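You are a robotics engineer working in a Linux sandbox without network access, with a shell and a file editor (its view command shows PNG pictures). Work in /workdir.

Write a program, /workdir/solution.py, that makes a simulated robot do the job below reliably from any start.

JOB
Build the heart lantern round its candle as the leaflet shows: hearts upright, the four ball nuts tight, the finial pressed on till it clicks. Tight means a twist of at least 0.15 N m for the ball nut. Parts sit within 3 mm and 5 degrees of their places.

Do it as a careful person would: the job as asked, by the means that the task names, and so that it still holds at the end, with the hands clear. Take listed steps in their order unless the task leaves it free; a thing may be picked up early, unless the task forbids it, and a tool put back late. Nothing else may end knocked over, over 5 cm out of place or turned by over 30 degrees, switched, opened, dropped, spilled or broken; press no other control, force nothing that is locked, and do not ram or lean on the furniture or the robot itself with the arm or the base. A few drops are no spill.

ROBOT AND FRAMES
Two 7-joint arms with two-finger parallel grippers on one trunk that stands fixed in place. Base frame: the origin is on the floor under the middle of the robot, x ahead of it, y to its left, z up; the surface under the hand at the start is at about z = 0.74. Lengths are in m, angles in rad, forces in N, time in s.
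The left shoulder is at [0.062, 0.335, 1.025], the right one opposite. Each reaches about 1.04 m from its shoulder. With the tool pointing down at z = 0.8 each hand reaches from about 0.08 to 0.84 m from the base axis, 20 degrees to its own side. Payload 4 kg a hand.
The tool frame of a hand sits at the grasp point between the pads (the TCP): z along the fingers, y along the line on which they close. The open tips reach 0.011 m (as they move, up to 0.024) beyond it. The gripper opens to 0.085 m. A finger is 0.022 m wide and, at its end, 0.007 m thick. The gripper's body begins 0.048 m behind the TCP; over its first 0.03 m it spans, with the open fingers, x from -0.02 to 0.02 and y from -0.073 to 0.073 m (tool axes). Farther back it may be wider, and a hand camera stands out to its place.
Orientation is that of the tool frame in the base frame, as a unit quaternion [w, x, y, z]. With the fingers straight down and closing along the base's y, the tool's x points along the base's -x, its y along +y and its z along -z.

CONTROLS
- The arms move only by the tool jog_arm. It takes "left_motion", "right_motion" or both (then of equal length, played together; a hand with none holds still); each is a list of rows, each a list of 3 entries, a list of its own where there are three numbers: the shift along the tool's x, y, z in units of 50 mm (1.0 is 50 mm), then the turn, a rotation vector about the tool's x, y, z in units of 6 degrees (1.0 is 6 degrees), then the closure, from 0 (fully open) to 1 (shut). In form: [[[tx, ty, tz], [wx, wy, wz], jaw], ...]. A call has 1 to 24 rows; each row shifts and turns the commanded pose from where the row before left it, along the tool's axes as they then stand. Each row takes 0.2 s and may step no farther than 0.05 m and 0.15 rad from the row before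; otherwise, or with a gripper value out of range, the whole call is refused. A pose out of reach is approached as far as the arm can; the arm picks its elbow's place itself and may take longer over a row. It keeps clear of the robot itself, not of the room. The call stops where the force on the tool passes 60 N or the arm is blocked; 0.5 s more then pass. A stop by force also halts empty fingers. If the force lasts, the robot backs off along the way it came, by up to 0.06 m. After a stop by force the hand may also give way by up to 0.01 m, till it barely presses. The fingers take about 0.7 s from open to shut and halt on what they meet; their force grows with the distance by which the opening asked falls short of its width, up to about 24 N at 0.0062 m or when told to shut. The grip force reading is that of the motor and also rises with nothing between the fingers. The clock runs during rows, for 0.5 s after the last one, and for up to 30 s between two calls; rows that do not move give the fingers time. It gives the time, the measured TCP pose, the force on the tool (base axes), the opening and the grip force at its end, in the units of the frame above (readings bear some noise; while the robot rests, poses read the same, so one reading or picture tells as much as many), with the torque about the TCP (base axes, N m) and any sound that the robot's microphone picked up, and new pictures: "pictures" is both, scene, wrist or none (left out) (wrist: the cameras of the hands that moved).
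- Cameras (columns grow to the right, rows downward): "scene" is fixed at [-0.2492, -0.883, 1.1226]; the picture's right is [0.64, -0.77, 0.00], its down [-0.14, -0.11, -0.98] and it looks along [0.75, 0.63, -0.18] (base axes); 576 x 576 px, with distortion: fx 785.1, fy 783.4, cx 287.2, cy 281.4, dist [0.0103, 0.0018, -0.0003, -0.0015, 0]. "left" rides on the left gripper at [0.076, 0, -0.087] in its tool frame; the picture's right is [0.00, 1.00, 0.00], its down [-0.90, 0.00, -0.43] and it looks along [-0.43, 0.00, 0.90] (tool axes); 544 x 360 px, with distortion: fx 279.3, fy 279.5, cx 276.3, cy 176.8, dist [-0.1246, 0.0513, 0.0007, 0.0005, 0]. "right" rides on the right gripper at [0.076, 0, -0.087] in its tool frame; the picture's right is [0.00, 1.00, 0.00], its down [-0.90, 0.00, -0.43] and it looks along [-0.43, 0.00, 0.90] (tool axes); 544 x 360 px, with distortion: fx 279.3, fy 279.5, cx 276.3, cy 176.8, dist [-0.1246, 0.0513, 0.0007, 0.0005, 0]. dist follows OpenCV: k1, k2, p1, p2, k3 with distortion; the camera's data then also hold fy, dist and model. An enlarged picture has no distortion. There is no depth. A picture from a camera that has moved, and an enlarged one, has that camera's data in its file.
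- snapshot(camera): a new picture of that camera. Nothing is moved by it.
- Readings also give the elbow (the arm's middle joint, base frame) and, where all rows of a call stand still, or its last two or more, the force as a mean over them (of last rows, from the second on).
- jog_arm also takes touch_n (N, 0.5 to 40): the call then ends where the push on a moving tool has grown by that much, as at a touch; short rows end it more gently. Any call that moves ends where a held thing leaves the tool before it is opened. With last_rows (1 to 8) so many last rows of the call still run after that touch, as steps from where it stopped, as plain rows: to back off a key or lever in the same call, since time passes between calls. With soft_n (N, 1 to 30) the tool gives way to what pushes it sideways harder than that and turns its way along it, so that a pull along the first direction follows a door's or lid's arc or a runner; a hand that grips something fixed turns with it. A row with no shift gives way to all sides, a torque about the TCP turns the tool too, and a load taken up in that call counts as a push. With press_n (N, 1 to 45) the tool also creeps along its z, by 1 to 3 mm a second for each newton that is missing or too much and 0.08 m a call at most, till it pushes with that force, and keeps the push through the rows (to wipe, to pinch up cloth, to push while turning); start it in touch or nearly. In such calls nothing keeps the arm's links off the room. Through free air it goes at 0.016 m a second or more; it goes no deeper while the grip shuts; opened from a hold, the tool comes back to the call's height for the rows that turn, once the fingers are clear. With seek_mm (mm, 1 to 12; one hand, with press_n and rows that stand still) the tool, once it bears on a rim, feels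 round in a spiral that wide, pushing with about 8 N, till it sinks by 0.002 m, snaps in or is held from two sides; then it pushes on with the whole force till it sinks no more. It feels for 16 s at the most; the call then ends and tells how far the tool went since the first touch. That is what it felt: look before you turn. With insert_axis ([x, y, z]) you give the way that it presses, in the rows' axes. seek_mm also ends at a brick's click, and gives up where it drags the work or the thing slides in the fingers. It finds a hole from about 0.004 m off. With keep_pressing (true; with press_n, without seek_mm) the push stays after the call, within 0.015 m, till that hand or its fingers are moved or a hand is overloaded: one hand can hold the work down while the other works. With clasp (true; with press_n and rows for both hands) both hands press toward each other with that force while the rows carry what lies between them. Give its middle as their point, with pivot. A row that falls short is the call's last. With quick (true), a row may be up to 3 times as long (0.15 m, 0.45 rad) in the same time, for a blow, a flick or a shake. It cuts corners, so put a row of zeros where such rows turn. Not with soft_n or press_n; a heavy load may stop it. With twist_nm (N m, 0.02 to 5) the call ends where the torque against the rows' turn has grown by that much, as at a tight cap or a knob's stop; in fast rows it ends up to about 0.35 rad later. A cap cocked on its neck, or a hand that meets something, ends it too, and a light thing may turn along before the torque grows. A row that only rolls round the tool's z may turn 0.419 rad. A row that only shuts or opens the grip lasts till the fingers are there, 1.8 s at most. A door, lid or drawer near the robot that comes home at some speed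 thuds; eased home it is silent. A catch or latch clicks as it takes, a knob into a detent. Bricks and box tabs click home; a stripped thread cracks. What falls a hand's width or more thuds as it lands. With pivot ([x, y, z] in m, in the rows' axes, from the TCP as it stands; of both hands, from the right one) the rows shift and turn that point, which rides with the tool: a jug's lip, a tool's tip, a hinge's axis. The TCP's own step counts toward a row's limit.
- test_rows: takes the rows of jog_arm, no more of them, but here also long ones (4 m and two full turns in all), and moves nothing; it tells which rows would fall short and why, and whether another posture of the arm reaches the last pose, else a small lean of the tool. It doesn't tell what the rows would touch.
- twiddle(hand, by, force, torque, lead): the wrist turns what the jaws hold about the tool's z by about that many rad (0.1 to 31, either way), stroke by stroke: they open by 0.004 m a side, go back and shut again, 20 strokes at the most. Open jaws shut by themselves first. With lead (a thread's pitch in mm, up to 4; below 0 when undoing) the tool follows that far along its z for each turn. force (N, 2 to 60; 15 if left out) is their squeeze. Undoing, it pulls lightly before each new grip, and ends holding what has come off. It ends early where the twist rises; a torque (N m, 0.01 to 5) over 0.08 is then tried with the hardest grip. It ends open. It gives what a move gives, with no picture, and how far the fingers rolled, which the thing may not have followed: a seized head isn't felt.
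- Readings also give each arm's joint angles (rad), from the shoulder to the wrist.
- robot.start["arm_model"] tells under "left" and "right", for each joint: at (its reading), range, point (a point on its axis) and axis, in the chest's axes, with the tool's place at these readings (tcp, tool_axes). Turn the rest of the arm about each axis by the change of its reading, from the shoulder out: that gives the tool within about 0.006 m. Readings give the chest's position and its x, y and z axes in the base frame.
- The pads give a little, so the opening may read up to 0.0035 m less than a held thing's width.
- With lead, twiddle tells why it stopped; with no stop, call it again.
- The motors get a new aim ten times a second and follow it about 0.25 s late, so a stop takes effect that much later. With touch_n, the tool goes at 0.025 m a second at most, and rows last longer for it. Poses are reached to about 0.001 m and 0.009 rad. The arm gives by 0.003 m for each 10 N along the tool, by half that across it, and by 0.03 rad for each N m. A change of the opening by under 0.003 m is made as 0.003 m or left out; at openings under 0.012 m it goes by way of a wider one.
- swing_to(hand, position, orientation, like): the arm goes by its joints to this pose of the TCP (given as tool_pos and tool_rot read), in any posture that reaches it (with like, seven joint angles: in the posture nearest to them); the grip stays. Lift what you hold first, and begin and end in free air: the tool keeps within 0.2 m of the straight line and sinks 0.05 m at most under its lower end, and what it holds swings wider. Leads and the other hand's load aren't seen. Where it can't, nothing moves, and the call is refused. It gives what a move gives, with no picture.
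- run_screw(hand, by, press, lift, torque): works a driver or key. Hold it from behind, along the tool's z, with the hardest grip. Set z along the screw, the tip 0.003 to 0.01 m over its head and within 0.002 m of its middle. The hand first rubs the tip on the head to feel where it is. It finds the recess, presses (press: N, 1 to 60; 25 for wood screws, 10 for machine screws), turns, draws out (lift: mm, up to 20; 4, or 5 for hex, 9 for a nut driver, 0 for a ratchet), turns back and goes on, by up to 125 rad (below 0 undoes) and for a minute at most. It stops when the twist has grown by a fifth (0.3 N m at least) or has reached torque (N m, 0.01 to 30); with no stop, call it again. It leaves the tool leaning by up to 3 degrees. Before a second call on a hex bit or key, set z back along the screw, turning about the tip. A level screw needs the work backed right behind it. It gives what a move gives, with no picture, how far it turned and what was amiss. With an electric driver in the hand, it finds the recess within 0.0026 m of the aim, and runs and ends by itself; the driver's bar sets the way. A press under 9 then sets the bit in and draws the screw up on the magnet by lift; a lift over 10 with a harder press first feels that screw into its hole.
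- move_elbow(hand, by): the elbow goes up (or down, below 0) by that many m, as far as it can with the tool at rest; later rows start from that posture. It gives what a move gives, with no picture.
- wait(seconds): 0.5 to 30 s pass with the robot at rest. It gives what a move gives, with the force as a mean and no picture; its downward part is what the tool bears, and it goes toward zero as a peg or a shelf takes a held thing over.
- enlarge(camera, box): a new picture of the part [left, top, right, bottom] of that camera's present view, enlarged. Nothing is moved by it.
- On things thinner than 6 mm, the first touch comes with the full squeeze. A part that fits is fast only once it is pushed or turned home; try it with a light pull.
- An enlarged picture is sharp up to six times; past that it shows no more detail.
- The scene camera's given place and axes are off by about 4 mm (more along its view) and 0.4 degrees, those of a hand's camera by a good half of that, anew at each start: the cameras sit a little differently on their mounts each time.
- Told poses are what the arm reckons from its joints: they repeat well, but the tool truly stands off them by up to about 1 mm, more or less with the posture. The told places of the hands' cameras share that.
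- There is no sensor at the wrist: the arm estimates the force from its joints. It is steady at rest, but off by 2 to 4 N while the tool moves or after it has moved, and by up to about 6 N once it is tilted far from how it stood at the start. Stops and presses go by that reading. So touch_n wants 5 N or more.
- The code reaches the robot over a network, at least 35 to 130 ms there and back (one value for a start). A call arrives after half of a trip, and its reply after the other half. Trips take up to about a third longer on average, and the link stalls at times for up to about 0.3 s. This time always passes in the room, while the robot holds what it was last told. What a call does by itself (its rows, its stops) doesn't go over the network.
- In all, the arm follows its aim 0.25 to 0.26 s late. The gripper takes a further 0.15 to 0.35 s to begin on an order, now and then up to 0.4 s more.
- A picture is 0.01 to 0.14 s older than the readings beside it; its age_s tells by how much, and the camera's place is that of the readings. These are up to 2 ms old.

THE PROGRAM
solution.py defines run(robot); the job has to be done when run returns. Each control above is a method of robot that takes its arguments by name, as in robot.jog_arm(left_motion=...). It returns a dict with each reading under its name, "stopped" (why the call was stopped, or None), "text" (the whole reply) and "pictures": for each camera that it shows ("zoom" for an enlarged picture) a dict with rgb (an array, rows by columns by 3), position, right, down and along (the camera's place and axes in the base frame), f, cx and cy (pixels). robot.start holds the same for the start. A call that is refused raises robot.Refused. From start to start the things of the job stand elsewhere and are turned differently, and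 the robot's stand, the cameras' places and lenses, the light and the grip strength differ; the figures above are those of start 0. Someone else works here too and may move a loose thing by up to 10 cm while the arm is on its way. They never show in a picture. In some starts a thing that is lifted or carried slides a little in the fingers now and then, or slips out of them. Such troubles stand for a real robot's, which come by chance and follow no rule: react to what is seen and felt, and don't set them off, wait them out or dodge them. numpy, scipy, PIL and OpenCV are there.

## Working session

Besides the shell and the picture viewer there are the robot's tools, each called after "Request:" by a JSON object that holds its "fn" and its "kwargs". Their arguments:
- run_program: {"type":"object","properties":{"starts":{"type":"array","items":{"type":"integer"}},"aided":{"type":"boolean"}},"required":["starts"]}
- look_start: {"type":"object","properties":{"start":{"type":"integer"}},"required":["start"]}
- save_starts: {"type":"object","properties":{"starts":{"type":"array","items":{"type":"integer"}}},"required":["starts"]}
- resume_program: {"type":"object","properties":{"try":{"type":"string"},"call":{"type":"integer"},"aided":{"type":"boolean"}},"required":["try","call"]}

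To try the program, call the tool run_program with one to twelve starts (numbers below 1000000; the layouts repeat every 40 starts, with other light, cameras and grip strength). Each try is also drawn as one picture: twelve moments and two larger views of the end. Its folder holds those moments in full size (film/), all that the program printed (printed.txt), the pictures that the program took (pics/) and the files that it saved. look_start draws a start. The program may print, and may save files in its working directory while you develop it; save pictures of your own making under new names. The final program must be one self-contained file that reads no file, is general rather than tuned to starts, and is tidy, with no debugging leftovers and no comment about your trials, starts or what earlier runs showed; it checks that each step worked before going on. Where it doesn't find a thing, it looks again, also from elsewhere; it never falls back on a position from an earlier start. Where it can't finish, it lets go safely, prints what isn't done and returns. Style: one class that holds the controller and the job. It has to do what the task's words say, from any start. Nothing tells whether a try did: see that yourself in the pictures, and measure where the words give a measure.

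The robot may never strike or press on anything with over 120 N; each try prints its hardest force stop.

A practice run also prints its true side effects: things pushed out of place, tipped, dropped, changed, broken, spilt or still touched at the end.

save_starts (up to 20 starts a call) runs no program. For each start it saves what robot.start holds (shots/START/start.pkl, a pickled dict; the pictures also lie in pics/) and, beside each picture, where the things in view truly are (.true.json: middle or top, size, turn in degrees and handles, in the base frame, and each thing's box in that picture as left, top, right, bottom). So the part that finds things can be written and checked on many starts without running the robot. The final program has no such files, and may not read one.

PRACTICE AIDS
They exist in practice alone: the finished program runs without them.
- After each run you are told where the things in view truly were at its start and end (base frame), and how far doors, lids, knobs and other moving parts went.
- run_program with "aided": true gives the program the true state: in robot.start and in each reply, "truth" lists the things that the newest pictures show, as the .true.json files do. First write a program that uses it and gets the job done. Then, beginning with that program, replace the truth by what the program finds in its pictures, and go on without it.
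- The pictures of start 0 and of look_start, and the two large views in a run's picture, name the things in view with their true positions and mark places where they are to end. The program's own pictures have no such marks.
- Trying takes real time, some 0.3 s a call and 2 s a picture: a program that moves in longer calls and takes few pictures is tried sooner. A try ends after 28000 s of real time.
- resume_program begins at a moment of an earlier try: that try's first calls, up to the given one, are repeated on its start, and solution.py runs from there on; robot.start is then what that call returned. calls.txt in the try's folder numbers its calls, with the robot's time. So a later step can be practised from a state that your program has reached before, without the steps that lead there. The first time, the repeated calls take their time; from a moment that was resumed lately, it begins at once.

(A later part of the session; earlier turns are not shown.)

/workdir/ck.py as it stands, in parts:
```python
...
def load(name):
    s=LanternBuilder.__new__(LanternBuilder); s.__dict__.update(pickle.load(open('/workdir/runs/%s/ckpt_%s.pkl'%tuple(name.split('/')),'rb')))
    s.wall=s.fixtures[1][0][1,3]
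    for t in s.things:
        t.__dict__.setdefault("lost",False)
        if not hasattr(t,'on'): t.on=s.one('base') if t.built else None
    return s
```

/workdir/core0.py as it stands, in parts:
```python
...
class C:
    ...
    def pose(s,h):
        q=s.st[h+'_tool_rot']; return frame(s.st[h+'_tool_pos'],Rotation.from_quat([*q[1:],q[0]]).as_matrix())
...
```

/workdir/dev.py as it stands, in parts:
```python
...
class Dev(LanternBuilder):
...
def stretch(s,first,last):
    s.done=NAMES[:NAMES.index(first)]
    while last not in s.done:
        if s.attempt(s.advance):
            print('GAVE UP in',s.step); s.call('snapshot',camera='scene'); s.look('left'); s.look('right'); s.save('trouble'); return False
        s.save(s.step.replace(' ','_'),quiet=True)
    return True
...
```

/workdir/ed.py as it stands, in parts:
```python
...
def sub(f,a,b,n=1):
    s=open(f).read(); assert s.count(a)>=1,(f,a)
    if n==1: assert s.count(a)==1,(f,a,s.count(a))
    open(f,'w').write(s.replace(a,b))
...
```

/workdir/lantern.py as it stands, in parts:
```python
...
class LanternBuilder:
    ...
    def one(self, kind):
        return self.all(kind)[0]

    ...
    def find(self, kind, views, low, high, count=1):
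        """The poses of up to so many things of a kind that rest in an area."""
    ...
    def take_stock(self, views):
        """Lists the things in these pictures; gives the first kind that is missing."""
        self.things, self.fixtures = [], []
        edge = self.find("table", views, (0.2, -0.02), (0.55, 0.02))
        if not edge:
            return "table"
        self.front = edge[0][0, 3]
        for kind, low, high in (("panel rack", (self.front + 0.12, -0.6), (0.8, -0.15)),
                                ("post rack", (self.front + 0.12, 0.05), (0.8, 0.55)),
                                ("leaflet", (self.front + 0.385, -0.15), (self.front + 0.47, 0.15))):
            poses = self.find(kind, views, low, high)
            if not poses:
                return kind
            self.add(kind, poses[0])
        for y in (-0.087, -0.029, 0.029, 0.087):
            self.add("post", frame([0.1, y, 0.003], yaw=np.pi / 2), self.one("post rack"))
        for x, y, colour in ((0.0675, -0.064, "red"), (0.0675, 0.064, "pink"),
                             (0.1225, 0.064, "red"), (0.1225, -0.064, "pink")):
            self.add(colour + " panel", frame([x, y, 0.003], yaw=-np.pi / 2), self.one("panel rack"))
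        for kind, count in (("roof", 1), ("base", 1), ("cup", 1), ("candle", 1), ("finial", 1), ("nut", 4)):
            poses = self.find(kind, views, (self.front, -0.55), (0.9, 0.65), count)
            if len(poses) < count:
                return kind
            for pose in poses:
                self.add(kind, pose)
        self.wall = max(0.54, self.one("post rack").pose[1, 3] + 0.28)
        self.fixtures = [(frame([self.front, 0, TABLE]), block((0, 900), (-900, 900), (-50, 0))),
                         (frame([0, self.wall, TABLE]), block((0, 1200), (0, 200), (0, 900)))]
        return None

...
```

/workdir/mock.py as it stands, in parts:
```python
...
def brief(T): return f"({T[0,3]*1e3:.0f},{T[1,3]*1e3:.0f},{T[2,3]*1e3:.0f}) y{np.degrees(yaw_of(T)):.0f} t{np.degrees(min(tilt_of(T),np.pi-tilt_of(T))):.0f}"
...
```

```bash
cd /workdir && cat dev.py x_c.py x_g.py build.py ck.py mock.py
```

```text
import pickle, time, os, sys, traceback
np.set_printoptions(suppress=True, linewidth=200)
def brief(T): return f"({T[0,3]*1e3:.1f},{T[1,3]*1e3:.1f},{T[2,3]*1e3:.1f}) y{np.degrees(yaw_of(T)):.1f} t{np.degrees(min(tilt_of(T),np.pi-tilt_of(T))):.1f}"
class Dev(LanternBuilder):
    ncall=0; nfit=0; npic=0; verbose=True; draw=True; maxtr=8; maxt=2500
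    def __init__(s,robot,resume=None):
        s.t0=time.time(); Dev.me=s
        if resume:
            s.__dict__.update(pickle.load(open('/workdir/runs/%s/ckpt_%s.pkl'%tuple(resume.split('/')),'rb'))); s.robot=robot
            robot.start['pictures']=s.pics0; s.t0=time.time(); s.npic=0; s.__dict__.setdefault('bias',{h:np.zeros(3) for h in HANDS})
            s.wall=s.fixtures[1][0][1,3]; s.__dict__.setdefault('seen',dict(s.aim)); s.ntr=0
            for t in s.things:
                if not hasattr(t,'on'): t.on=s.one('base') if t.built else None
                if not hasattr(t,'lost'): t.lost=False; t.built|=t.kind=='base' and hasattr(s,'site')
        else:
            LanternBuilder.__init__(s,robot); s.pics0=robot.start['pictures']
            s.tag='%d'%(abs(hash(tuple(robot.start['right_tool_pos'])))%1000)
    def save(s,name,quiet=False):
        d={k:v for k,v in s.__dict__.items() if k!='robot'}
        pickle.dump(d,open(f'ckpt_{name}.pkl','wb')); line=f'== CKPT {name} call {s.ncall} t {s.reading["t"]} real {time.time()-s.t0:.0f}'
        s.log(line,not quiet)
    def log(s,line,loud=True):
        open('log.txt','a').write(line+'\n')
        if loud: print(line)
    def call(s,control,**a):
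        try: r=LanternBuilder.call(s,control,**a)
        except s.robot.Refused as e: s.log(f'  REFUSED {control} {str(e)[:200]}'); raise
        s.ncall+=1
        if control in('snapshot','enlarge'): s.npic+=1; return r
        h=a.get('hand') or ('left' if 'left_motion' in a else 'right')
        ex={k:v for k,v in r.items() if k not in('text','pictures','t','stopped','truth') and not k.startswith(('left_','right_','chest','stopped')) and 'joints allow' not in k and not k.startswith(('hardest press','stops so far'))}
        opt={k:(round(v,3) if isinstance(v,float) else v) for k,v in a.items() if not k.endswith('motion') and k not in('hand','insert_axis','pivot')}
        ex={k:v for k,v in ex.items() if not(control=='move_elbow' and 'out of reach' in k)}
        loud=s.verbose is True or ex or (r['stopped'] and 'as much as was asked' not in r['stopped']) or (s.verbose and 'touch_n' in a and s.held[h])
        if control=='twiddle' and not s.verbose: loud=False
        s.log(' '.join(map(str,[f"  #{s.ncall} t{r['t']:.0f} {h[0]} {'' if control=='jog_arm' else control}",brief(s.tool(h)),'F',r[h+'_contact_force'],'Mz',r[h+'_wrist_torque'][2],'w%.1f'%(r[h+'_grip_width']*1e3),'q%.1f,%.1f'%tuple(r[h+'_joint angles'][2::4]),opt or '',(r['stopped'] or '').replace('stopped in row','STOP').replace('the force on the tool changed by as much as was asked','touch').split('; the commanded')[0].replace(' (left hand)','').replace(' (right hand)','')[:200],ex or ''])),loud)
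        return r
    def view_of(s,hand,picture):
        v=LanternBuilder.view_of(s,hand,picture); v.n=s.ncall; v.npic=s.npic; return v
    def fit(s,views,outlines,pose,play,pivot=None,reach=0.004,covers=(),**k):
        out=LanternBuilder.fit(s,views,outlines,pose,play,pivot,reach,covers,**k); s.nfit+=1
        bare=[{k:x for k,x in vars(v).items() if k not in('rgb','layers')} for v in views]
        with open('fits.pkl','ab') as f: pickle.dump(dict(n=s.nfit,views=bare,outlines=outlines,pose=pose,play=play,pivot=pivot,reach=reach,covers=covers,out=out),f)
        who=sys._getframe(1).f_code.co_name.replace('<genexpr>','sight')
        d=inverse(frame(pose[:3,3]))@out[0]
        s.log(f'  fit{s.nfit} {who} #{s.ncall} {brief(out[0])} d {np.round(d[:3,3]*1e3,1)} q{out[1]:.2f}',s.verbose or out[1]<0.5)
        if s.draw:
            ims=[]
            for v in views[-2:]:
                im=cv2.resize(v.rgb[:,:,::-1].astype(np.uint8),None,fx=1.5,fy=1.5,interpolation=cv2.INTER_CUBIC)
                rows=s.edges(v,outlines,out[0],0.001,covers)
                for P,r in zip(s.project(v,apply(out[0],rows[:,:3])),rows):
                    ok=r[8]>5 and abs((P-r[5:7])@r[3:5])*r[7]<max(.0005,.8*r[7])
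                    cv2.circle(im,tuple(np.int32(((P+.5)*1.5-.5)*16)),12,(0,255,0) if ok else (255,0,255),-1,cv2.LINE_AA,4)
                ims.append(im[:536])
            cv2.imwrite(f'fit{s.nfit:03d}_{who}.jpg',np.hstack(ims),[1,88])
        return out
    def recover(s,thing):
        a=thing.pose; n=s.ncall; LanternBuilder.recover(s,thing); s.log(f'  RECOVERED {thing.kind} #{n}-{s.ncall} {brief(a)} -> {brief(thing.pose)}')
    def locate(s,views,kind,*a):
        out=LanternBuilder.locate(s,views,kind,*a); s.log(f'  locate {kind} {out[0]:.2f} {brief(out[1])}',s.verbose and len(views)>1); return out
    def regroup(s):
        s.ntr=getattr(s,'ntr',0)+1
        if s.ntr>s.maxtr or s.reading['t']>s.maxt: raise Stuck('dev cap')
        s.call('snapshot',camera='scene'); s.npic+=0; s.save(f'trouble{s.ntr}',quiet=True); LanternBuilder.regroup(s)
    goal=None
    def enter_grooves(s,hand,goal):
        s.goal=goal; s.log(f'  GROOVES {brief(goal)} vs base {np.round((inverse(s.one("base").pose@s.held[hand].seat)@goal)[:2,3]*1e3,2)} {np.degrees(yaw_of(inverse(s.one("base").pose@s.held[hand].seat)@goal)):.2f}',False)
        try: out=LanternBuilder.enter_grooves(s,hand,goal)
        finally: s.goal=None
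        if out is None: s.log(f'  CAUGHT #{s.ncall}'); s.scene(goal[:3,3]+.1*UP,.12)
        return out
    def look(s,hand):
        v=LanternBuilder.look(s,hand)
        if s.goal is not None:
            d=inverse(s.goal)@v.tool@s.held[hand].grip; s.log(f'  MISS {np.round(d[:3,3]*1e3,2)} rot {np.round(np.degrees(turn_of(d)),2)}',False)
        return v
    def sight(s,hand,slides=None):
        g=s.held[hand].grip; out=LanternBuilder.sight(s,hand,slides); d=gap(g,out[0])
        s.log(f'  SIGHT #{s.ncall} {s.held[hand].kind} {np.round((out[0]-g)[:3,3]*1e3,1)} {np.degrees(d[1]):.1f}deg q{out[1]:.2f}',d[0]>.005)
        return out
    def examine(s,nut):
        LanternBuilder.examine(s,nut); s.log(f'  EXAMINE #{s.ncall} {brief(nut.pose)} tilt {np.degrees(tilt_of(nut.pose)):.0f}',tilt_of(nut.pose)>.1)
    def scene(s,point,half):
        v=LanternBuilder.view_of(s,'left',s.pics0['scene']); u=s.project(v,np.array(point),v.told); r=half*v.focus[0]/apply(inverse(v.told),point)[2]
        return s.call('enlarge',camera='scene',box=[int(np.clip(x,0,576)) for x in(u[0]-r,u[1]-r,u[0]+r,u[1]+r)])
    def truth(s,name,r=None): return [t for t in (r or s.reading).get('truth',[]) if t['name'].endswith(name)]
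def _init(e,*a):
    Exception.__init__(e,*a); s=Dev.me; s.log(f'  TROUBLE #{s.ncall} {a[0]} | '+'>'.join([f.name for f in traceback.extract_stack()][:-1][-5:]))
Trouble.__init__=_init
NAMES=[x[0] for x in LanternBuilder.steps(SimpleNamespace(done=[],**dict.fromkeys('survey place_base fit_cup fit_candle fit_post fit_panel fit_roof fit_nut tighten fit_finial'.split())))]
def stretch(s,first,last):
    s.done=NAMES[:NAMES.index(first)]
    while last not in s.done:
        if s.attempt(s.advance):
            print('GAVE UP in',s.step); s.call('snapshot',camera='scene'); s.look('left'); s.look('right'); s.save('trouble'); return False
        s.save(s.step.replace(' ','_'),quiet=True)
    return True
def layout(s):
    p=np.r_[s.front,s.one('panel rack').pose[:2,3],s.one('post rack').pose[:2,3]]
    return int(np.argmin([np.linalg.norm(p-q) for q in np.load('/workdir/racks.npy')]))
def lay(s,hand,t,place,lean,height=0.004):
    """dev only: leans a thing over and lets it fall"""
    goal=s.take(hand,t,[place@frame(yaw=y) for y in ((0,np.pi) if t.kind in PANELS else QUARTERS)])
    s.carry(hand,raised(goal,.02)); s.move(hand,frame(goal[:3,3]+height*UP,turn(np.array(lean)*DEG)@goal[:3,:3])@inverse(t.grip),step=.01)
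    t.pose=s.aim[hand]@t.grip; s.release(hand,.05); t.lost=True; s.park(hand); s.call('snapshot',camera='scene')
def true(s,name):
    return [(np.round(np.array(t['centre'])*1e3,1).tolist(),t['yaw'],t.get('tilt')) for t in s.reading.get('truth',[]) if name in t['name']]
def mid(t): return brief(middle_of(t.kind,t.pose))
class Dropper(Dev):
    """dev only: lets a panel go on its way, to practise the recovery"""
    part=None
    def find_grooves(s,hand,side,seat):
        if s.part is not None:
            t=s.held[hand]; goal=s.one('base').pose@seat@frame([0,0,.182])@inverse(t.grip)
            over,across=s.route(hand,s.aim[hand],goal,s.body(.004,t)); n=max(1,round(s.part*len(across))); s.part=None
            s.move(hand,s.leaned(hand,over[0])); s.follow(hand,across[:n-1] or across[:1]); s.jaw[hand]=.6; s.follow(hand,across[n-1:n+1],rest=2)
            t.pose,t.lost,s.held[hand]=s.aim[hand]@t.grip,True,None; raise Trouble('dropped on purpose at '+brief(t.pose))
        return Dev.find_grooves(s,hand,side,seat)
def _recover(s,thing):
    a=thing.pose; n=s.ncall; LanternBuilder.recover(s,thing); f=(lambda p:brief(middle_of(thing.kind,p))) if thing.kind in LYING else brief
    s.log(f'  RECOVERED {thing.kind} #{n}-{s.ncall} {f(a)} -> {f(thing.pose)}')
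    if thing.kind in PANELS: s.scene(middle_of(thing.kind,thing.pose)[:3,3],.16); s.save(f'found{s.ncall}',quiet=True)
Dev.recover=_recover
def _rim(s,p):
    r=LanternBuilder.rim_plan(s,p)
    if r: T=p.pose@r[1]; s.log(f'  RIM #{s.ncall} {r[0]} tips {np.round(apply(r[1],.0244*UP)[::2]*1e3)} head {np.degrees(np.arctan2(T[1,2],T[0,2])):.0f} down {-np.degrees(np.arcsin(T[2,2])):.0f} lean {np.degrees(np.arcsin(abs(r[1][1,2]))):.0f}')
    return r
Dev.rim_plan=_rim
def _jaw(s,hand,w):
    out=LanternBuilder.set_jaw(s,hand,w)
    if sys._getframe(1).f_code.co_name in('lift_by_rim','walk_round'): s.scene(s.aim[hand][:3,3],.14); s.look(hand)
    return out
Dev.set_jaw=_jaw
def _walk(s,hand):
    p=s.held[hand]; s.scene(s.aim[hand][:3,3],.16); LanternBuilder.walk_round(s,hand); s.log(f'  STOOD #{s.ncall} {mid(p)} hold {np.round(inverse(p.grip)[:3,3]*1e3,1)}')
Dev.walk_round=_walk
def run(robot):
    s=Dev(robot); s.verbose=False
    if stretch(s,'finding the parts','the finial'): s.attempt(s.withdraw); print('DONE')
    s.save('end')
PARTS={1:(.5,.2,.7),2:(.7,.4,.1),3:(.3,.6,.9),4:(.6,.8,.3),5:(.8,.5,.2),8:(.4,.7,.55),10:(.65,.1,.45),12:(.9,.6,.35),14:(.15,.5,.75),19:(.55,.3,.85)}
def run(robot):
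    s=Dropper(robot); s.verbose=False; s.maxt=2500; s.maxtr=9
    if not stretch(s,'finding the parts','the base'): return
    k=layout(s); print('layout',k)
    if k not in PARTS:
        t=s.all('post')[0]; lay(s,'left',t,next(s.free_places(t,'left')),(25,0,0) if k==6 else (0,-25,0)); s.regroup()
    if not stretch(s,'post 1','post 4'): return
    if k in PARTS:
        for part,name in zip(PARTS[k],('red panel 1','pink panel 1','pink panel 2')):
            if time.time()-s.t0>2100: break
            s.part=part
            if not stretch(s,name,name): break
    else:
        stretch(s,'the roof','nut 1')
    s.save('end')
import glob,sys
src=''.join(open(f).read() for f in sorted(glob.glob('/workdir/src/*.py')))
open('/workdir/lantern.py','w').write(src)
if len(sys.argv)>1:
    src+='\n\n'+open('/workdir/dev.py').read()+'\n\n'+open(sys.argv[1]).read()
open('/workdir/solution.py','w').write(src)
compile(src,'solution.py','exec')
import pickle
from lantern import *
np.set_printoptions(suppress=True,precision=3,linewidth=200)
def load(name):
    s=LanternBuilder.__new__(LanternBuilder); s.__dict__.update(pickle.load(open('/workdir/runs/%s/ckpt_%s.pkl'%tuple(name.split('/')),'rb')))
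    s.wall=s.fixtures[1][0][1,3]
    for t in s.things:
        t.__dict__.setdefault("lost",False)
        if not hasattr(t,'on'): t.on=s.one('base') if t.built else None
    return s
import pickle,sys,traceback
from lantern import *
import ck
def brief(T): return f"({T[0,3]*1e3:.0f},{T[1,3]*1e3:.0f},{T[2,3]*1e3:.0f}) y{np.degrees(yaw_of(T)):.0f} t{np.degrees(min(tilt_of(T),np.pi-tilt_of(T))):.0f}"
class Mock(LanternBuilder):
    loud=False; want=0
    def __init__(s,name):
        s.__dict__.update(ck.load(name).__dict__); s.robot=SimpleNamespace(Refused=KeyError); s.bias={h:np.zeros(3) for h in HANDS}; s.seen=dict(s.aim); s.P=dict(s.aim); s.rows=0; s.step='x'; s.done=[]; s.notes=[]
        for h in HANDS: s.sync(h)
    def sync(s,h):
        P=s.P[h]; s.reading[h+'_tool_pos']=P[:3,3].copy(); x,y,z,w=Rotation.from_matrix(P[:3,:3]).as_quat(); s.reading[h+'_tool_rot']=[w,x,y,z]
        s.reading[h+'_joint angles']=s.posture(h,P); s.reading[h+'_elbow']=s.shoulder[h]+.4*UP
    def call(s,control,**a):
        r={'stopped':None,'heard':'snap' if 'press_n' in a else None}
        if control=='twiddle': r.update({'stopped':'rose to the torque','fingers rolled':a['by']}); s.reading[a['hand']+'_grip_width']=.032
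        for h in HANDS:
            for t,w,j in a.get(h+'_motion',[]):
                s.P[h]=s.P[h]@frame(np.array(t)*.05,turn(np.array(w)*6*DEG)); s.rows+=1
                q=s.posture(h,s.P[h])
                if s.slack(h,s.P[h])<-.006 or abs(q[5])<.15 or abs(q[4])>2.4 or abs(q[5])>2.08 or abs(q[3])>2.5 or abs(q[6])>2.95: print('   !!reach',h,brief(s.P[h]),q.round(2),round(s.slack(h,s.P[h]),3),[f.name for f in traceback.extract_stack()][-6:-2])
                s.reading[h+'_grip_width']=(1-j)*OPENING if j<1 else (girth(s.held[h].kind,inverse(s.held[h].grip)) if s.held[h] else s.want)
            s.sync(h)
            if s.loud and h+'_motion' in a: print('  ',h[0],brief(s.P[h]),s.posture(h,s.P[h]).round(1))
        return r
    def feel(s,hand,goal,force=8):
        t=s.held[hand]; who=sys._getframe(1).f_code.co_name
        if who=='set_on_stud': goal=raised(goal,.008)
        if who=='insert': goal=raised(goal,.006)
        if who=='walk_round': goal=raised(goal,.015)
        if who=='drag': goal=raised(goal,.022)
        if who=='fit_panel': goal=raised(goal,.009)
        if who=='lift_by_rim': s.want=.01
        if who=='hand_over': s.want=.013
        s.move(hand,goal); return 0
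    def plan(s,hand,thing,goals,holds=None):
        out=LanternBuilder.plan(s,hand,thing,goals,holds)
        if out[1] is not None: s.want=girth(thing.kind,out[1])-.001
        return out
    def spot(s,*a): pass
    def put_aside(s,t): s.notes.append('aside '+t.kind); LanternBuilder.put_aside(s,t)
    def meeting(s,t,h):
        p=LanternBuilder.meeting(s,t,h); print("   meet",*[brief(p@x) for x in h]); return p
    def turn_over(s,t,a,b,h):
        p=t.pose; s.picks=[]; LanternBuilder.turn_over(s,t,a,b,h); print('   turn',t.kind,round(np.degrees(tilt_of(a))),brief(p),'|',' > '.join(s.picks))
    def set_jaw(s,h,w):
        getattr(s,'picks',[]).append(f'{brief(s.aim[h])} s{s.strain(h,s.aim[h]):.2f}'); return LanternBuilder.set_jaw(s,h,w)
    def look(s,hand): return SimpleNamespace(tool=s.P[hand])
    def sight(s,hand,slides=None): s.seen[hand]=s.P[hand]; return s.held[hand].grip,1
    def find_stud(s,hand,seat): return (s.one('base').pose@seat)[:3,3]
    def examine(s,nut):
        if not all(s.reaches('left',p) for p in s.round_views(nut)) or s.clearance(s.round_views(nut),s.body(.04),[nut])<.02: s.put_aside(nut); print('   aside')
        s.use('left')
        for p in s.round_views(nut): s.approach('left',p)
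        if not hasattr(nut,'ex'):
            nut.ex=1
            if s.tilts: t=s.tilts.pop(); nut.pose=frame([*nut.pose[:2,3],s.surface(nut.pose[:3,3])],yaw=np.random.rand()*6)@tipped(t*DEG)
if __name__=='__main__':
    for name in sys.argv[1:]:
        s=Mock(name); s.tilts=[120,130,160]; print(name)
        for nm,step,*a in s.steps()[13:]:
            try: step(*a)
            except Trouble as e: print('  ',nm,e); break
        else: s.withdraw(); print('  ok',s.rows)
```

```bash
cd /workdir && head -40 runs/035_start130/log.txt | cut -c1-220; ls runs/035_start130 | head -30; ls runs/035_start130/pics | head -30
```

```text
  #1 t1 l  (489.0,234.4,1080.2) y-179.9 t0.2 F [0.3, 1.5, -2.4] Mz 0.04 w85.1 q-0.7,2.7   
  #2 t3 l  (481.3,264.6,1080.1) y-143.9 t0.2 F [0.3, 0.6, -2.5] Mz 0.19 w85.1 q-0.5,2.2   
  #3 t5 l  (473.3,294.8,1080.2) y-108.0 t0.1 F [0.7, 0.5, -1.6] Mz 0.14 w85.1 q-0.4,1.7   
  #4 t7 l  (465.8,325.0,1079.8) y-72.2 t0.2 F [0.5, 1.1, -1.0] Mz 0.0 w85.1 q-0.3,1.2   
  #5 t8 l  (457.7,355.6,1080.0) y-35.9 t0.2 F [0.0, 0.7, -1.7] Mz -0.04 w85.1 q-0.2,0.7   
  #6 t10 l  (450.3,384.8,1080.0) y0.1 t0.3 F [0.1, -0.7, -3.6] Mz 0.15 w85.1 q-0.1,0.1   
  #7 t11 r  (503.1,-207.9,1109.9) y180.0 t0.2 F [0.7, -1.0, 0.7] Mz 0.27 w85.1 q-0.9,2.6   
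  #8 t13 r move_elbow (503.0,-208.0,1109.6) y180.0 t0.1 F [1.6, 0.5, -0.7] Mz 0.06 w85.1 q-0.3,2.8 {'by': 0.2}  
  #9 t18 r  (551.5,-338.6,1109.7) y27.0 t21.7 F [0.5, -2.3, -1.5] Mz 0.22 w85.1 q0.1,0.5   
  #10 t20 r  (559.0,-360.3,1109.7) y-0.2 t25.5 F [-0.5, -2.1, -2.5] Mz 0.19 w85.1 q0.2,0.1   
  #12 t21 r  (558.9,-360.0,1109.7) y-0.0 t25.5 F [-0.5, -2.0, -2.5] Mz 0.19 w85.1 q0.2,0.1   
  #13 t23 r  (559.6,-139.1,1109.8) y0.0 t25.5 F [-0.4, -2.7, -1.5] Mz 0.12 w85.1 q0.0,-0.5   
  #15 t25 r  (449.3,-385.8,1110.3) y-0.0 t0.3 F [0.3, 0.9, 0.3] Mz -0.03 w85.1 q0.3,0.2   
  #16 t26 r  (449.3,-385.4,1079.6) y0.0 t0.1 F [0.0, -0.5, 0.1] Mz 0.04 w85.1 q0.3,0.2   
  #17 t28 l  (449.9,385.0,1109.8) y0.0 t0.1 F [-0.6, 0.0, -1.6] Mz 0.03 w85.1 q-0.1,0.1   
  #18 t29 l  (560.1,440.0,1110.0) y0.0 t25.4 F [-1.9, 0.6, -0.9] Mz -0.12 w85.1 q-0.0,0.3   
  #20 t30 l  (560.7,439.9,1109.8) y0.0 t25.4 F [-1.9, 0.6, -1.0] Mz -0.12 w85.1 q-0.0,0.3   
  #21 t32 l  (560.4,249.1,1109.5) y-0.1 t25.4 F [-0.7, -0.2, -1.4] Mz 0.0 w85.1 q-0.1,-0.3   
  #23 t33 l  (561.1,250.0,1110.0) y0.0 t25.4 F [-0.5, -0.2, -1.8] Mz -0.02 w85.1 q-0.1,-0.3   
  #24 t35 l  (561.1,59.7,1109.7) y-0.1 t25.4 F [0.4, -0.8, -0.2] Mz 0.01 w85.1 q-0.2,-0.8   
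  #26 t43 l  (492.0,-270.7,1111.3) y1.6 t32.2 F [3.8, 34.5, -1.5] Mz -0.9 w79.5 q-0.1,-1.1   
  #27 t45 l  (480.2,-305.5,1086.3) y1.6 t30.7 F [0.3, 1.9, -0.5] Mz -0.14 w85.1 q-0.1,-1.1  STOP 5: the arm was blocked 
  TROUBLE #27 the left hand was stopped on its way | attempt>advance>survey>calibrate>travel
== CKPT trouble1 call 28 t 44.7 real 90
  #29 t49 l  (444.0,388.2,1098.7) y0.5 t0.8 F [0.6, 1.4, -1.9] Mz 0.03 w85.1 q0.1,0.1   
  #30 t50 l  (449.8,385.3,1079.4) y0.0 t0.4 F [0.4, 0.4, -0.3] Mz 0.11 w85.1 q0.1,0.2   
  #31 t51 r  (435.8,-442.2,1102.2) y-0.3 t6.4 F [0.3, -0.5, -0.8] Mz 0.01 w85.1 q0.3,0.3   
  #32 t53 r  (560.1,-360.0,1110.0) y0.1 t25.3 F [1.6, -0.8, -1.0] Mz 0.14 w85.1 q0.2,0.1   
  #34 t54 r  (559.5,-360.4,1109.7) y0.1 t25.3 F [1.7, -0.9, -1.0] Mz 0.13 w85.1 q0.2,0.1   
  #35 t56 r  (559.2,-140.0,1108.3) y0.1 t25.3 F [1.4, -1.2, -0.7] Mz 0.09 w85.1 q0.1,-0.5   
  #37 t58 r  (449.6,-385.9,1109.2) y0.5 t0.1 F [-1.4, 1.5, -1.1] Mz 0.16 w85.1 q0.2,0.2   
  #38 t60 r  (450.0,-385.7,1079.3) y0.5 t0.2 F [0.1, 0.9, -0.8] Mz 0.02 w85.1 q0.2,0.2   
  #39 t60 l  (449.6,385.2,1109.7) y0.0 t0.3 F [0.2, -0.2, -1.7] Mz 0.07 w85.1 q0.1,0.2   
  #40 t62 l  (559.6,439.4,1109.9) y-0.2 t25.7 F [0.4, -1.9, -0.2] Mz 0.16 w85.1 q0.1,0.4   
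  #42 t63 l  (558.7,439.4,1109.9) y-0.2 t25.7 F [0.0, -2.0, -0.3] Mz 0.15 w85.1 q0.1,0.4   
  #43 t65 l  (560.1,249.6,1109.5) y-0.0 t25.5 F [1.3, -2.0, -1.5] Mz 0.03 w85.1 q-0.0,-0.3   
  #45 t66 l  (560.9,249.5,1109.4) y-0.0 t25.5 F [0.9, -1.5, -1.4] Mz 0.02 w85.1 q-0.0,-0.3   
  #46 t68 l  (560.3,59.5,1108.2) y-0.1 t25.5 F [0.6, 0.8, -0.7] Mz -0.03 w85.1 q-0.1,-0.8   
  #48 t76 l  (489.2,-269.6,1108.2) y1.4 t31.8 F [6.5, 34.4, -0.8] Mz -0.95 w79.5 q-0.1,-1.1   
  #49 t77 l  (478.1,-305.1,1088.2) y1.8 t30.9 F [-1.2, 3.2, 1.7] Mz -0.13 w85.1 q-0.1,-1.1  STOP 5: the arm was blocked (hand on the other arm) 
calls.txt
ckpt_trouble.pkl
ckpt_trouble1.pkl
ckpt_trouble2.pkl
ckpt_trouble3.pkl
ckpt_trouble4.pkl
ckpt_trouble5.pkl
film
film.png
log.txt
pics
printed.txt
solution.py
000_left.json
000_left.png
000_right.json
000_right.png
000_scene.json
000_scene.png
014_right.json
014_right.png
017_right.json
017_right.png
023_left.json
023_left.png
027_left.json
027_left.png
030_left.json
030_left.png
034_scene.json
034_scene.png
040_right.json
040_right.png
044_right.json
044_right.png
050_left.json
050_left.png
053_left.json
053_left.png
057_left.json
057_left.png
061_scene.json
061_scene.png
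```

```bash
cd /workdir && cat > t34.py <<'E'
import ck,sys
from mock import brief
s=ck.load(sys.argv[1])
for t in s.things: print(t.kind,brief(t.pose),t.built,t.lost)
print(s.front,s.wall,{h:brief(s.aim[h]) for h in s.aim})
E
python3 t34.py 035_start130/trouble1
```

```text
panel rack (660,-387,740) y0 t0 None False
post rack (612,279,740) y-4 t0 None False
leaflet (855,-15,740) y4 t31 None False
post (706,185,743) y86 t0 None False
post (710,243,743) y86 t0 None False
post (714,301,743) y86 t0 None False
post (718,359,743) y86 t0 None False
red panel (728,-451,743) y-90 t0 None False
pink panel (728,-323,743) y-90 t0 None False
red panel (783,-323,743) y-90 t0 None False
pink panel (783,-451,743) y-90 t0 None False
roof (672,-93,740) y3 t0 None False
base (599,-386,770) y0 t0 None False
cup (615,279,755) y0 t0 None False
candle (621,357,755) y0 t0 None False
finial (662,89,747) y150 t88 None False
nut (506,431,749) y0 t0 None False
nut (806,355,749) y0 t0 None False
nut (746,113,749) y0 t0 None False
nut (512,29,749) y0 t0 None False
0.4490000000000005 0.5590000000000004 {'left': '(480,-305,1086) y2 t31', 'right': '(450,-385,1080) y0 t0'}
```

```bash
cd /workdir && cat ed.py && python3 - <<'E'
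from ed import *
sub(F,'''        for kind, count in (("roof", 1), ("base", 1), ("cup", 1), ("candle", 1), ("finial", 1), ("nut", 4)):
            poses = self.find(kind, views, (self.front, -0.55), (0.9, 0.65), count)
''','''        rack, table = self.one("panel rack").pose[:2, 3], ((self.front, -0.55), (0.9, 0.65))
        for kind, count in (("roof", 1), ("base", 1), ("cup", 1), ("candle", 1), ("finial", 1), ("nut", 4)):
            poses = self.find(kind, views, *((rack - 0.1, rack + 0.1) if kind == "roof" else table), count)
''')
E
cat > x_s.py <<'E'
def run(robot):
    s=Dev(robot); s.verbose=False; s.maxtr=2; s.draw=False
    stretch(s,'finding the parts','finding the parts')
    print('t',s.reading['t'],'roof',brief(s.one('roof').pose),'base',brief(s.one('base').pose))
E
python3 build.py x_s.py
```

```text
import re
def sub(f,a,b,n=1):
    s=open(f).read(); assert s.count(a)>=1,(f,a)
    if n==1: assert s.count(a)==1,(f,a,s.count(a))
    open(f,'w').write(s.replace(a,b))
def between(f,a,b,new):
    s=open(f).read(); i=s.index(a); j=s.index(b,i) if b else len(s); open(f,'w').write(s[:i]+new+s[j:])
H,K,M,V,F,G,J,T,R=['/workdir/src/%s.py'%n for n in '10_head 20_kit 30_motion 40_vision 50_find 60_handle 70_job 80_top 90_run'.split()]
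```

Request:
{"fn": "run_program", "kwargs": {"starts": [130,80]}}

```text
start 130: the program ran to its end; ended at 83 s after 55 calls; force stops 0; side effects: none; picture: runs/036_start130/film.png
truly, at the start (base frame, m): lantern base middle [0.67, -0.092, 0.749], turned 94.0 degrees; corner post middle [0.717, 0.357, 0.821], turned -94.0 degrees; red heart panel middle [0.784, -0.323, 0.807], turned -90.0 degrees; corner post middle [0.713, 0.299, 0.821], turned -94.0 degrees; pink heart panel middle [0.783, -0.451, 0.807], turned -90.0 degrees; corner post middle [0.709, 0.241, 0.821], turned -94.0 degrees; red heart panel middle [0.728, -0.45, 0.807], turned -90.0 degrees; corner post middle [0.704, 0.183, 0.821], turned -94.0 degrees; pink heart panel middle [0.729, -0.322, 0.807], turned -90.0 degrees; gold candle cup middle [0.616, 0.277, 0.769], turned -94.0 degrees; battery pillar candle middle [0.622, 0.357, 0.799], turned -94.0 degrees; lantern roof middle [0.596, -0.386, 0.787], turned -90.0 degrees; ball nut middle [0.512, 0.03, 0.751], turned 121.0 degrees; ball nut middle [0.746, 0.112, 0.751], turned -149.0 degrees; ball nut middle [0.806, 0.354, 0.751], turned -107.0 degrees; ball nut middle [0.505, 0.429, 0.751], turned 88.0 degrees
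truly, at the end (base frame, m): lantern base middle [0.67, -0.092, 0.749], turned 94.0 degrees; corner post middle [0.717, 0.357, 0.821], turned -94.0 degrees; red heart panel middle [0.784, -0.323, 0.807], turned -90.0 degrees; corner post middle [0.713, 0.299, 0.821], turned -94.0 degrees; pink heart panel middle [0.783, -0.451, 0.807], turned -90.0 degrees; corner post middle [0.709, 0.241, 0.821], turned -94.0 degrees; red heart panel middle [0.728, -0.45, 0.807], turned -90.0 degrees; corner post middle [0.704, 0.183, 0.821], turned -94.0 degrees; pink heart panel middle [0.729, -0.322, 0.807], turned -90.0 degrees; gold candle cup middle [0.616, 0.277, 0.769], turned -94.0 degrees; battery pillar candle middle [0.622, 0.357, 0.799], turned -94.0 degrees; lantern roof middle [0.596, -0.386, 0.787], turned -90.0 degrees; ball nut middle [0.512, 0.03, 0.751], turned 121.0 degrees; ball nut middle [0.746, 0.112, 0.751], turned -149.0 degrees; ball nut middle [0.806, 0.354, 0.751], turned -107.0 degrees; ball nut middle [0.505, 0.429, 0.751], turned 88.0 degrees
t 83.3 roof (599.0,-388.0,770.0) y0.0 t0.0 base (670.6,-92.1,740.0) y3.5 t0.0

start 80: the program ran to its end; ended at 85 s after 55 calls; force stops 0; side effects: none; picture: runs/036_start80/film.png
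truly, at the start (base frame, m): lantern base middle [0.653, -0.019, 0.749], turned 92.0 degrees; corner post middle [0.776, 0.36, 0.821], turned -103.0 degrees; red heart panel middle [0.773, -0.226, 0.807], turned -86.0 degrees; corner post middle [0.763, 0.303, 0.821], turned -103.0 degrees; pink heart panel middle [0.781, -0.354, 0.807], turned -86.0 degrees; corner post middle [0.749, 0.247, 0.821], turned -103.0 degrees; red heart panel middle [0.726, -0.357, 0.807], turned -86.0 degrees; corner post middle [0.736, 0.19, 0.821], turned -103.0 degrees; pink heart panel middle [0.718, -0.229, 0.807], turned -86.0 degrees; gold candle cup middle [0.663, 0.296, 0.769], turned -103.0 degrees; battery pillar candle middle [0.733, 0.108, 0.784], turned 85.0 degrees; lantern roof middle [0.59, -0.301, 0.787], turned -86.0 degrees; ball nut middle [0.668, 0.399, 0.766], turned 154.0 degrees; ball nut middle [0.533, 0.002, 0.751], turned 50.0 degrees; ball nut middle [0.654, 0.163, 0.751], turned 180.0 degrees; ball nut middle [0.8, 0.398, 0.751], turned -169.0 degrees
truly, at the end (base frame, m): lantern base middle [0.653, -0.019, 0.749], turned 92.0 degrees; corner post middle [0.776, 0.36, 0.821], turned -103.0 degrees; red heart panel middle [0.773, -0.226, 0.807], turned -86.0 degrees; corner post middle [0.763, 0.303, 0.821], turned -103.0 degrees; pink heart panel middle [0.781, -0.354, 0.807], turned -86.0 degrees; corner post middle [0.749, 0.247, 0.821], turned -103.0 degrees; red heart panel middle [0.726, -0.357, 0.807], turned -86.0 degrees; corner post middle [0.736, 0.19, 0.821], turned -103.0 degrees; pink heart panel middle [0.718, -0.229, 0.807], turned -86.0 degrees; gold candle cup middle [0.663, 0.296, 0.769], turned -103.0 degrees; battery pillar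 candle middle [0.733, 0.108, 0.784], turned 85.0 degrees; lantern roof middle [0.59, -0.301, 0.787], turned -86.0 degrees; ball nut middle [0.668, 0.399, 0.766], turned 154.0 degrees; ball nut middle [0.533, 0.002, 0.751], turned 50.0 degrees; ball nut middle [0.654, 0.163, 0.751], turned 180.0 degrees; heart finial middle [0.569, 0.105, 0.747], turned -39.0 degrees
t 84.9 roof (591.0,-300.0,770.0) y3.0 t0.0 base (653.4,-18.3,740.0) y2.1 t0.0
```

```bash
cd /workdir
sed -i 's/^H,K,M/P="\/workdir\/src\/75_panel.py"\nH,K,M/' ed.py; grep -n "TROUBLE\|RECOVERED" runs/035_start126/log.txt | cut -c1-200 | head -20; awk '/RECOVERED/{c++} c==1' runs/035_start126/log.txt | cut -c1-230 | head -70
```

```text
107:  RECOVERED post #86-108 (455.0,257.7,828.3) y180.0 t25.0 -> (455.6,199.7,759.4) y1.4 t81.1
189:  RECOVERED post #147-185 (455.0,290.0,831.5) y-120.0 t0.0 -> (501.6,205.0,758.0) y59.0 t83.7
190:  TROUBLE #185 the post fell over again | stretch>attempt>advance>fit_post>fit_part
273:  RECOVERED post #224-263 (455.0,290.0,831.5) y-120.0 t0.0 -> (492.2,213.6,768.7) y10.0 t72.2
274:  TROUBLE #263 the post fell over again | stretch>attempt>advance>fit_post>fit_part
344:  RECOVERED post #302-327 (455.0,290.0,831.5) y-120.0 t0.0 -> (521.5,228.3,768.2) y39.9 t72.5
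345:  TROUBLE #327 the post fell over again | stretch>attempt>advance>fit_post>fit_part
416:  RECOVERED post #368-392 (455.0,290.0,831.5) y-120.0 t0.0 -> (479.1,185.8,756.9) y40.8 t83.4
417:  TROUBLE #392 the post fell over again | stretch>attempt>advance>fit_post>fit_part
485:  RECOVERED post #430-454 (455.0,290.0,831.5) y-120.0 t0.0 -> (512.2,218.8,760.8) y6.0 t79.4
486:  TROUBLE #454 the post fell over again | stretch>attempt>advance>fit_post>fit_part
536:  RECOVERED post #473-499 (455.0,290.0,831.5) y-120.0 t0.0 -> (520.0,355.9,780.6) y139.0 t75.2
537:  TROUBLE #499 the post fell over again | stretch>attempt>advance>fit_post>fit_part
  RECOVERED post #86-108 (455.0,257.7,828.3) y180.0 t25.0 -> (455.6,199.7,759.4) y1.4 t81.1
  #109 t180 l  (459.6,211.5,949.5) y31.8 t1.0 F [-1.5, -0.6, 0.0] Mz -0.13 w35.2 q0.4,-0.6   
  #110 t182 l  (459.3,199.6,949.6) y-10.8 t1.8 F [-0.4, -1.5, 0.3] Mz -0.04 w35.2 q0.2,0.0   
  #111 t184 l  (459.0,187.5,949.5) y-53.1 t2.8 F [-0.3, -0.7, -1.5] Mz -0.05 w35.2 q0.1,0.7   
  #112 t186 l  (458.4,177.7,950.1) y-88.8 t3.4 F [-0.8, -2.3, -0.2] Mz -0.05 w35.2 q-0.1,1.2   
  #113 t188 l  (458.1,177.4,833.8) y-88.8 t3.5 F [-0.7, -0.4, -0.2] Mz -0.13 w35.2 q-0.1,1.2   
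  locate post 0.82 (454.2,275.2,771.2) y1.4 t81.1
  fit10 spot #114 (454.4,274.8,771.2) y1.4 t81.1 d [ 0.2 -0.5  0. ] q0.80
  #115 t189 l  (457.7,175.8,811.0) y-88.8 t3.5 F [-0.5, -2.6, -0.9] Mz 0.05 w35.2 q-0.1,1.2   
  #116 t191 l  (456.4,173.5,773.6) y-88.8 t3.5 F [-0.5, -1.7, 0.4] Mz 0.03 w35.2 q-0.1,1.2 {'touch_n': 8.0}  
  #117 t192 l  (456.7,173.8,774.0) y-88.8 t4.0 F [-1.1, -1.9, 0.2] Mz -0.11 w18.4 q-0.1,1.2   
  #118 t193 l  (456.5,174.0,790.4) y-88.8 t4.0 F [-1.3, -0.9, -0.9] Mz -0.16 w18.4 q-0.1,1.2   
  #119 t195 l  (456.1,174.6,923.0) y-88.8 t4.0 F [-1.0, -1.5, -0.5] Mz -0.07 w18.4 q-0.1,1.2   
  #120 t197 l  (589.3,268.8,921.7) y-105.0 t12.2 F [-1.1, -2.1, -1.3] Mz -0.13 w17.9 q-0.2,1.8   
  #121 t199 l  (588.7,267.8,800.7) y-105.0 t12.3 F [-1.3, -1.2, -0.8] Mz 0.06 w17.9 q-0.2,1.9   
  #122 t200 l  (588.7,267.8,782.9) y-105.0 t12.3 F [0.0, -0.6, -0.9] Mz 0.0 w17.9 q-0.2,1.9 {'touch_n': 5} STOP 6: touch 
  #123 t202 l  (588.7,267.9,782.9) y-105.0 t12.3 F [0.0, -0.7, -0.9] Mz 0.0 w35.2 q-0.2,1.9   
  #124 t203 l  (591.5,277.9,831.9) y-105.0 t12.3 F [0.2, -1.8, -0.4] Mz -0.04 w35.2 q-0.2,1.9   
  #125 t204 l  (591.5,278.9,891.8) y-105.0 t12.2 F [0.0, -2.1, -0.4] Mz -0.12 w35.2 q-0.2,1.9   
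  #126 t206 l  (588.7,266.4,892.0) y-67.0 t0.3 F [-0.2, -1.6, -0.4] Mz -0.03 w35.2 q0.1,1.1   
  #127 t209 l  (584.7,253.6,891.3) y-28.5 t13.3 F [-1.0, -1.1, 0.6] Mz -0.04 w35.2 q0.4,0.3   
  #128 t211 l  (581.6,242.3,891.6) y7.2 t26.0 F [-1.5, -2.1, 0.3] Mz -0.08 w35.2 q0.7,-0.4   
  #129 t212 l move_elbow (581.9,242.4,891.7) y6.9 t26.1 F [-2.1, -2.5, 0.5] Mz -0.11 w35.2 q0.4,-0.6 {'by': 0.2}  
  #130 t214 l  (579.3,230.9,891.2) y35.9 t37.1 F [-1.5, -2.0, 0.3] Mz -0.08 w35.2 q0.7,-1.2   
  #131 t216 l move_elbow (578.5,231.8,891.2) y35.9 t37.1 F [-1.1, -2.5, -0.4] Mz -0.13 w35.2 q0.4,-1.4 {'by': 0.2}  
  #132 t218 l  (576.3,221.0,891.7) y74.6 t47.9 F [-1.2, -1.5, 0.2] Mz 0.0 w35.2 q0.6,-2.0   
  #133 t219 l move_elbow (576.2,220.9,891.8) y74.4 t47.9 F [-2.1, -1.4, 0.6] Mz -0.12 w35.2 q0.3,-2.2 {'by': 0.2}  
  #134 t220 l  (575.3,220.9,826.9) y74.6 t47.9 F [-2.1, -1.7, 0.7] Mz -0.01 w35.2 q0.3,-2.3   
  locate post 0.93 (614.8,365.1,764.0) y-15.0 t90.0
  fit11 spot #135 (615.0,364.9,764.0) y-15.3 t90.0 d [ 0.2 -0.2  0. ] q0.94
  #136 t222 l  (578.0,226.6,822.7) y75.1 t47.9 F [-2.7, -2.7, 2.1] Mz -0.09 w35.2 q0.3,-2.3   
  #137 t225 l  (589.9,270.7,781.5) y75.1 t47.9 F [-1.5, -3.4, 1.1] Mz 0.07 w35.2 q0.3,-2.3 {'touch_n': 8.0}  
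  #138 t226 l  (589.9,270.6,781.3) y75.1 t47.9 F [-1.3, -3.6, 1.2] Mz 0.14 w17.9 q0.3,-2.3   
  #139 t227 l  (589.8,270.3,797.9) y75.0 t47.7 F [-1.0, -1.9, -0.4] Mz -0.05 w17.9 q0.3,-2.3   
  #140 t229 l  (589.0,271.2,972.9) y75.1 t47.9 F [-1.1, -1.9, 1.1] Mz -0.02 w17.9 q0.3,-2.0   
  #141 t231 l  (545.9,275.2,972.3) y31.7 t37.0 F [-1.0, -2.0, 0.7] Mz 0.06 w17.9 q0.1,-1.2   
  #142 t233 l  (508.5,278.7,972.0) y8.6 t35.6 F [-1.9, -2.2, 1.2] Mz -0.14 w17.9 q-0.1,-0.5   
  #143 t236 l  (469.3,282.2,972.2) y-29.9 t41.8 F [-1.7, -1.9, 1.2] Mz -0.1 w17.9 q-0.3,0.1   
  #144 t237 l  (470.8,281.5,880.4) y-29.9 t42.3 F [-2.6, -2.9, 22.0] Mz -0.31 w17.9 q-0.3,0.1   
  #145 t239 l  (470.3,281.4,873.2) y-30.0 t42.2 F [-1.9, -3.8, 0.0] Mz -0.36 w17.9 q-0.3,0.1 {'touch_n': 5} STOP 4: touch 
  #146 t240 l  (470.4,282.2,873.5) y-29.9 t42.0 F [-1.5, -2.9, -0.9] Mz -0.24 w35.2 q-0.3,0.1   
  #147 t241 l  (499.0,265.6,910.4) y-30.0 t41.9 F [-2.4, -2.6, -0.1] Mz -0.2 w35.2 q-0.3,0.1   
  #148 t244 l  (498.5,266.0,1077.5) y-30.1 t28.8 F [-2.0, -1.5, -0.6] Mz -0.11 w35.2 q0.3,0.5   {'left hand out of reach, approached as far as the arm can': 'row 6 (row 6: joint 6 at its end (1 is at the shoulder); short by 0.032 
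  #149 t245 l  (498.0,265.1,1080.8) y-29.8 t28.4 F [-2.5, -1.4, 0.1] Mz -0.22 w35.2 q0.4,0.5   {'left hand out of reach, approached as far as the arm can': 'row 1 (row 1: joint 6 at its end (1 is at the shoulder); short by 0.031 m
  #150 t248 l  (419.0,169.8,1110.1) y-0.2 t25.5 F [0.4, -1.2, 0.7] Mz -0.1 w35.2 q0.3,-0.8   
  #152 t249 l  (419.2,170.1,1109.6) y-0.2 t25.4 F [0.5, -1.2, 0.7] Mz -0.1 w35.2 q0.3,-0.7   
  #153 t250 l  (419.2,290.7,1110.4) y0.2 t25.4 F [-0.5, -1.3, -0.4] Mz -0.14 w35.2 q0.5,-0.4   
  #155 t252 l  (419.4,409.7,1109.7) y0.2 t25.3 F [0.3, -0.8, -0.8] Mz -0.27 w35.2 q0.8,-0.1   
  #156 t253 l  (419.5,409.5,1109.8) y0.2 t25.3 F [0.3, -0.9, -0.7] Mz -0.26 w35.2 q0.8,-0.1   
  locate post 0.40 (365.0,131.0,740.0) y0.0 t0.0
  locate post 0.82 (434.0,243.5,749.0) y60.0 t90.0
  locate post 0.81 (437.0,241.2,784.2) y60.0 t76.0
  locate post 0.65 (437.0,241.2,747.1) y60.0 t76.0
  locate post 0.62 (449.0,226.7,832.4) y64.0 t55.0
  locate post 0.59 (560.0,172.7,744.6) y-116.0 t55.0
  locate post 0.52 (557.0,172.2,742.4) y-128.0 t30.0
  #158 t273 l  (460.8,298.7,1110.4) y-37.9 t12.6 F [-1.2, -1.2, -0.2] Mz -0.12 w35.2 q1.1,0.6   
  #159 t275 l  (501.8,188.1,1109.6) y-74.5 t0.3 F [-0.6, -1.1, -0.1] Mz 0.02 w35.2 q0.9,1.3   
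  #160 t278 l move_elbow (501.8,187.9,1110.1) y-74.5 t0.1 F [-1.5, -3.3, 0.0] Mz -0.09 w35.2 q0.2,1.0 {'by': 0.2}  
  #161 t280 l  (501.6,188.2,949.2) y-74.5 t0.1 F [-0.1, -1.7, 0.8] Mz 0.04 w35.2 q0.1,1.0   
  #163 t281 l  (501.9,187.9,950.1) y-74.5 t0.1 F [0.0, -1.6, 0.7] Mz 0.03 w35.2 q0.1,1.0   
  #164 t283 l  (509.9,198.2,950.1) y-33.7 t0.1 F [-1.1, -0.4, 0.3] Mz -0.02 w35.2 q0.3,0.4   
  #165 t284 l  (516.5,206.7,950.6) y0.0 t0.3 F [-1.0, -1.6, -0.7] Mz -0.12 w35.2 q0.4,-0.1   
  #167 t286 l  (508.5,217.5,949.8) y40.7 t0.1 F [-2.1, -1.3, -0.2] Mz 0.04 w35.2 q0.6,-0.7   
  #168 t288 l  (502.0,226.0,950.2) y74.3 t0.2 F [-1.1, -2.1, 0.6] Mz -0.1 w35.2 q0.8,-1.2   
  #169 t290 l move_elbow (501.7,226.2,949.5) y74.6 t0.1 F [-1.1, -1.8, -0.4] Mz -0.07 w35.2 q0.2,-1.4 {'by': 0.2}  
  #170 t291 l  (501.8,226.3,949.4) y74.6 t0.3 F [-1.0, -1.7, -0.4] Mz -0.07 w35.2 q0.2,-1.4   
  fit12 sight #171 (436.4,246.0,753.2) y58.7 t88.8 d [2.4 2.5 4.2] q0.49
  fit13 sight #171 (568.9,168.1,738.8) y-120.2 t83.8 d [  2.4   1.1 -10.2] q0.53
  #172 t293 l  (501.9,226.4,949.6) y74.6 t0.3 F [-1.0, -1.8, -0.4] Mz -0.06 w35.2 q0.2,-1.4   
```

```bash
cd /workdir && python3 t34.py 035_start126/trouble1; ls runs/035_start126/pics | tr '\n' ' ' | cut -c1-1500; grep -n "^14[0-9]\|^ *14[0-9]" runs/035_start126/calls.txt | cut -c1-200 | head -12
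```

```text
panel rack (550,-304,740) y10 t0 None False
post rack (544,352,740) y0 t0 None False
leaflet (785,39,740) y4 t31 None False
post (455,290,759) y180 t25 None True
post (644,323,743) y90 t0 None False
post (644,381,743) y90 t0 None False
post (644,439,743) y90 t0 None False
red panel (627,-355,743) y-80 t0 None False
pink panel (605,-229,743) y-80 t0 None False
red panel (659,-220,743) y-80 t0 None False
pink panel (681,-346,743) y-80 t0 None False
roof (489,-313,770) y9 t0 None False
base (490,10,740) y-0 t0 the base False
cup (550,350,755) y0 t0 None False
candle (550,432,755) y0 t0 None False
finial (706,131,747) y140 t88 None False
nut (368,165,749) y0 t0 None False
nut (380,437,749) y0 t0 None False
nut (492,400,764) y0 t0 None False
nut (638,491,749) y0 t0 None False
0.3450000000000004 0.6310000000000004 {'left': '(450,385,1080) y0 t0', 'right': '(450,-384,1080) y-0 t0'}
000_left.json 000_left.png 000_right.json 000_right.png 000_scene.json 000_scene.png 014_right.json 014_right.png 017_right.json 017_right.png 023_left.json 023_left.png 027_left.json 027_left.png 030_left.json 030_left.png 034_zoom.json 034_zoom.png 039_zoom.json 039_zoom.png 044_zoom.json 044_zoom.png 049_zoom.json 049_zoom.png 057_zoom.json 057_zoom.png 060_zoom.json 060_zoom.png 064_zoom.json 064_zoom.png 068_zoom.json 068_zoom.png 071_zoom.json 071_zoom.png 080_zoom.json 080_zoom.png 088_zoom.json 088_zoom.png 105_scene.json 105_scene.png 106_scene.json 106_scene.png 109_zoom.json 109_zoom.png 112_zoom.json 112_zoom.png 116_zoom.json 116_zoom.png 121_zoom.json 121_zoom.png 126_zoom.json 126_zoom.png 131_zoom.json 131_zoom.png 138_zoom.json 138_zoom.png 162_zoom.json 162_zoom.png 180_zoom.json 180_zoom.png 183_zoom.json 183_zoom.png 187_zoom.json 187_zoom.png 193_zoom.json 193_zoom.png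 197_zoom.json 197_zoom.png 203_zoom.json 203_zoom.png 209_zoom.json 209_zoom.png 214_zoom.json 214_zoom.png 218_zoom.json 218_zoom.png 219_scene.json 219_scene.png 224_zoom.json 224_zoom.png 246_zoom.json 246_zoom.png 264_zoom.json 264_zoom.png 267_zoom.json 267_zoom.png 270_zoom.json 270_zoom.png 275_zoom.json 275_zoom.png 280_zoom.json 280_zoom.png 286_zoom.json 286_zoom.png 293_zoom.json 293_zoom.png 297_zoom.json 297_zoom.png 301_zoom.json 301_zoom.png 302_scene.json 302_scene.png 308_zoom.json 308_zoom.png 329_zoom.json 329_zoom.png 346_zoom.json 346_zoom.png 349_zoom.json 349_zoom.png
140:140 228.8 s jog_arm
141:141 231.2 s jog_arm
142:142 233.4 s jog_arm
143:143 235.5 s jog_arm
144:144 237.3 s jog_arm
145:145 238.6 s jog_arm
146:146 239.9 s jog_arm
147:147 241.3 s jog_arm
148:148 244.4 s jog_arm
149:149 245.1 s jog_arm
```

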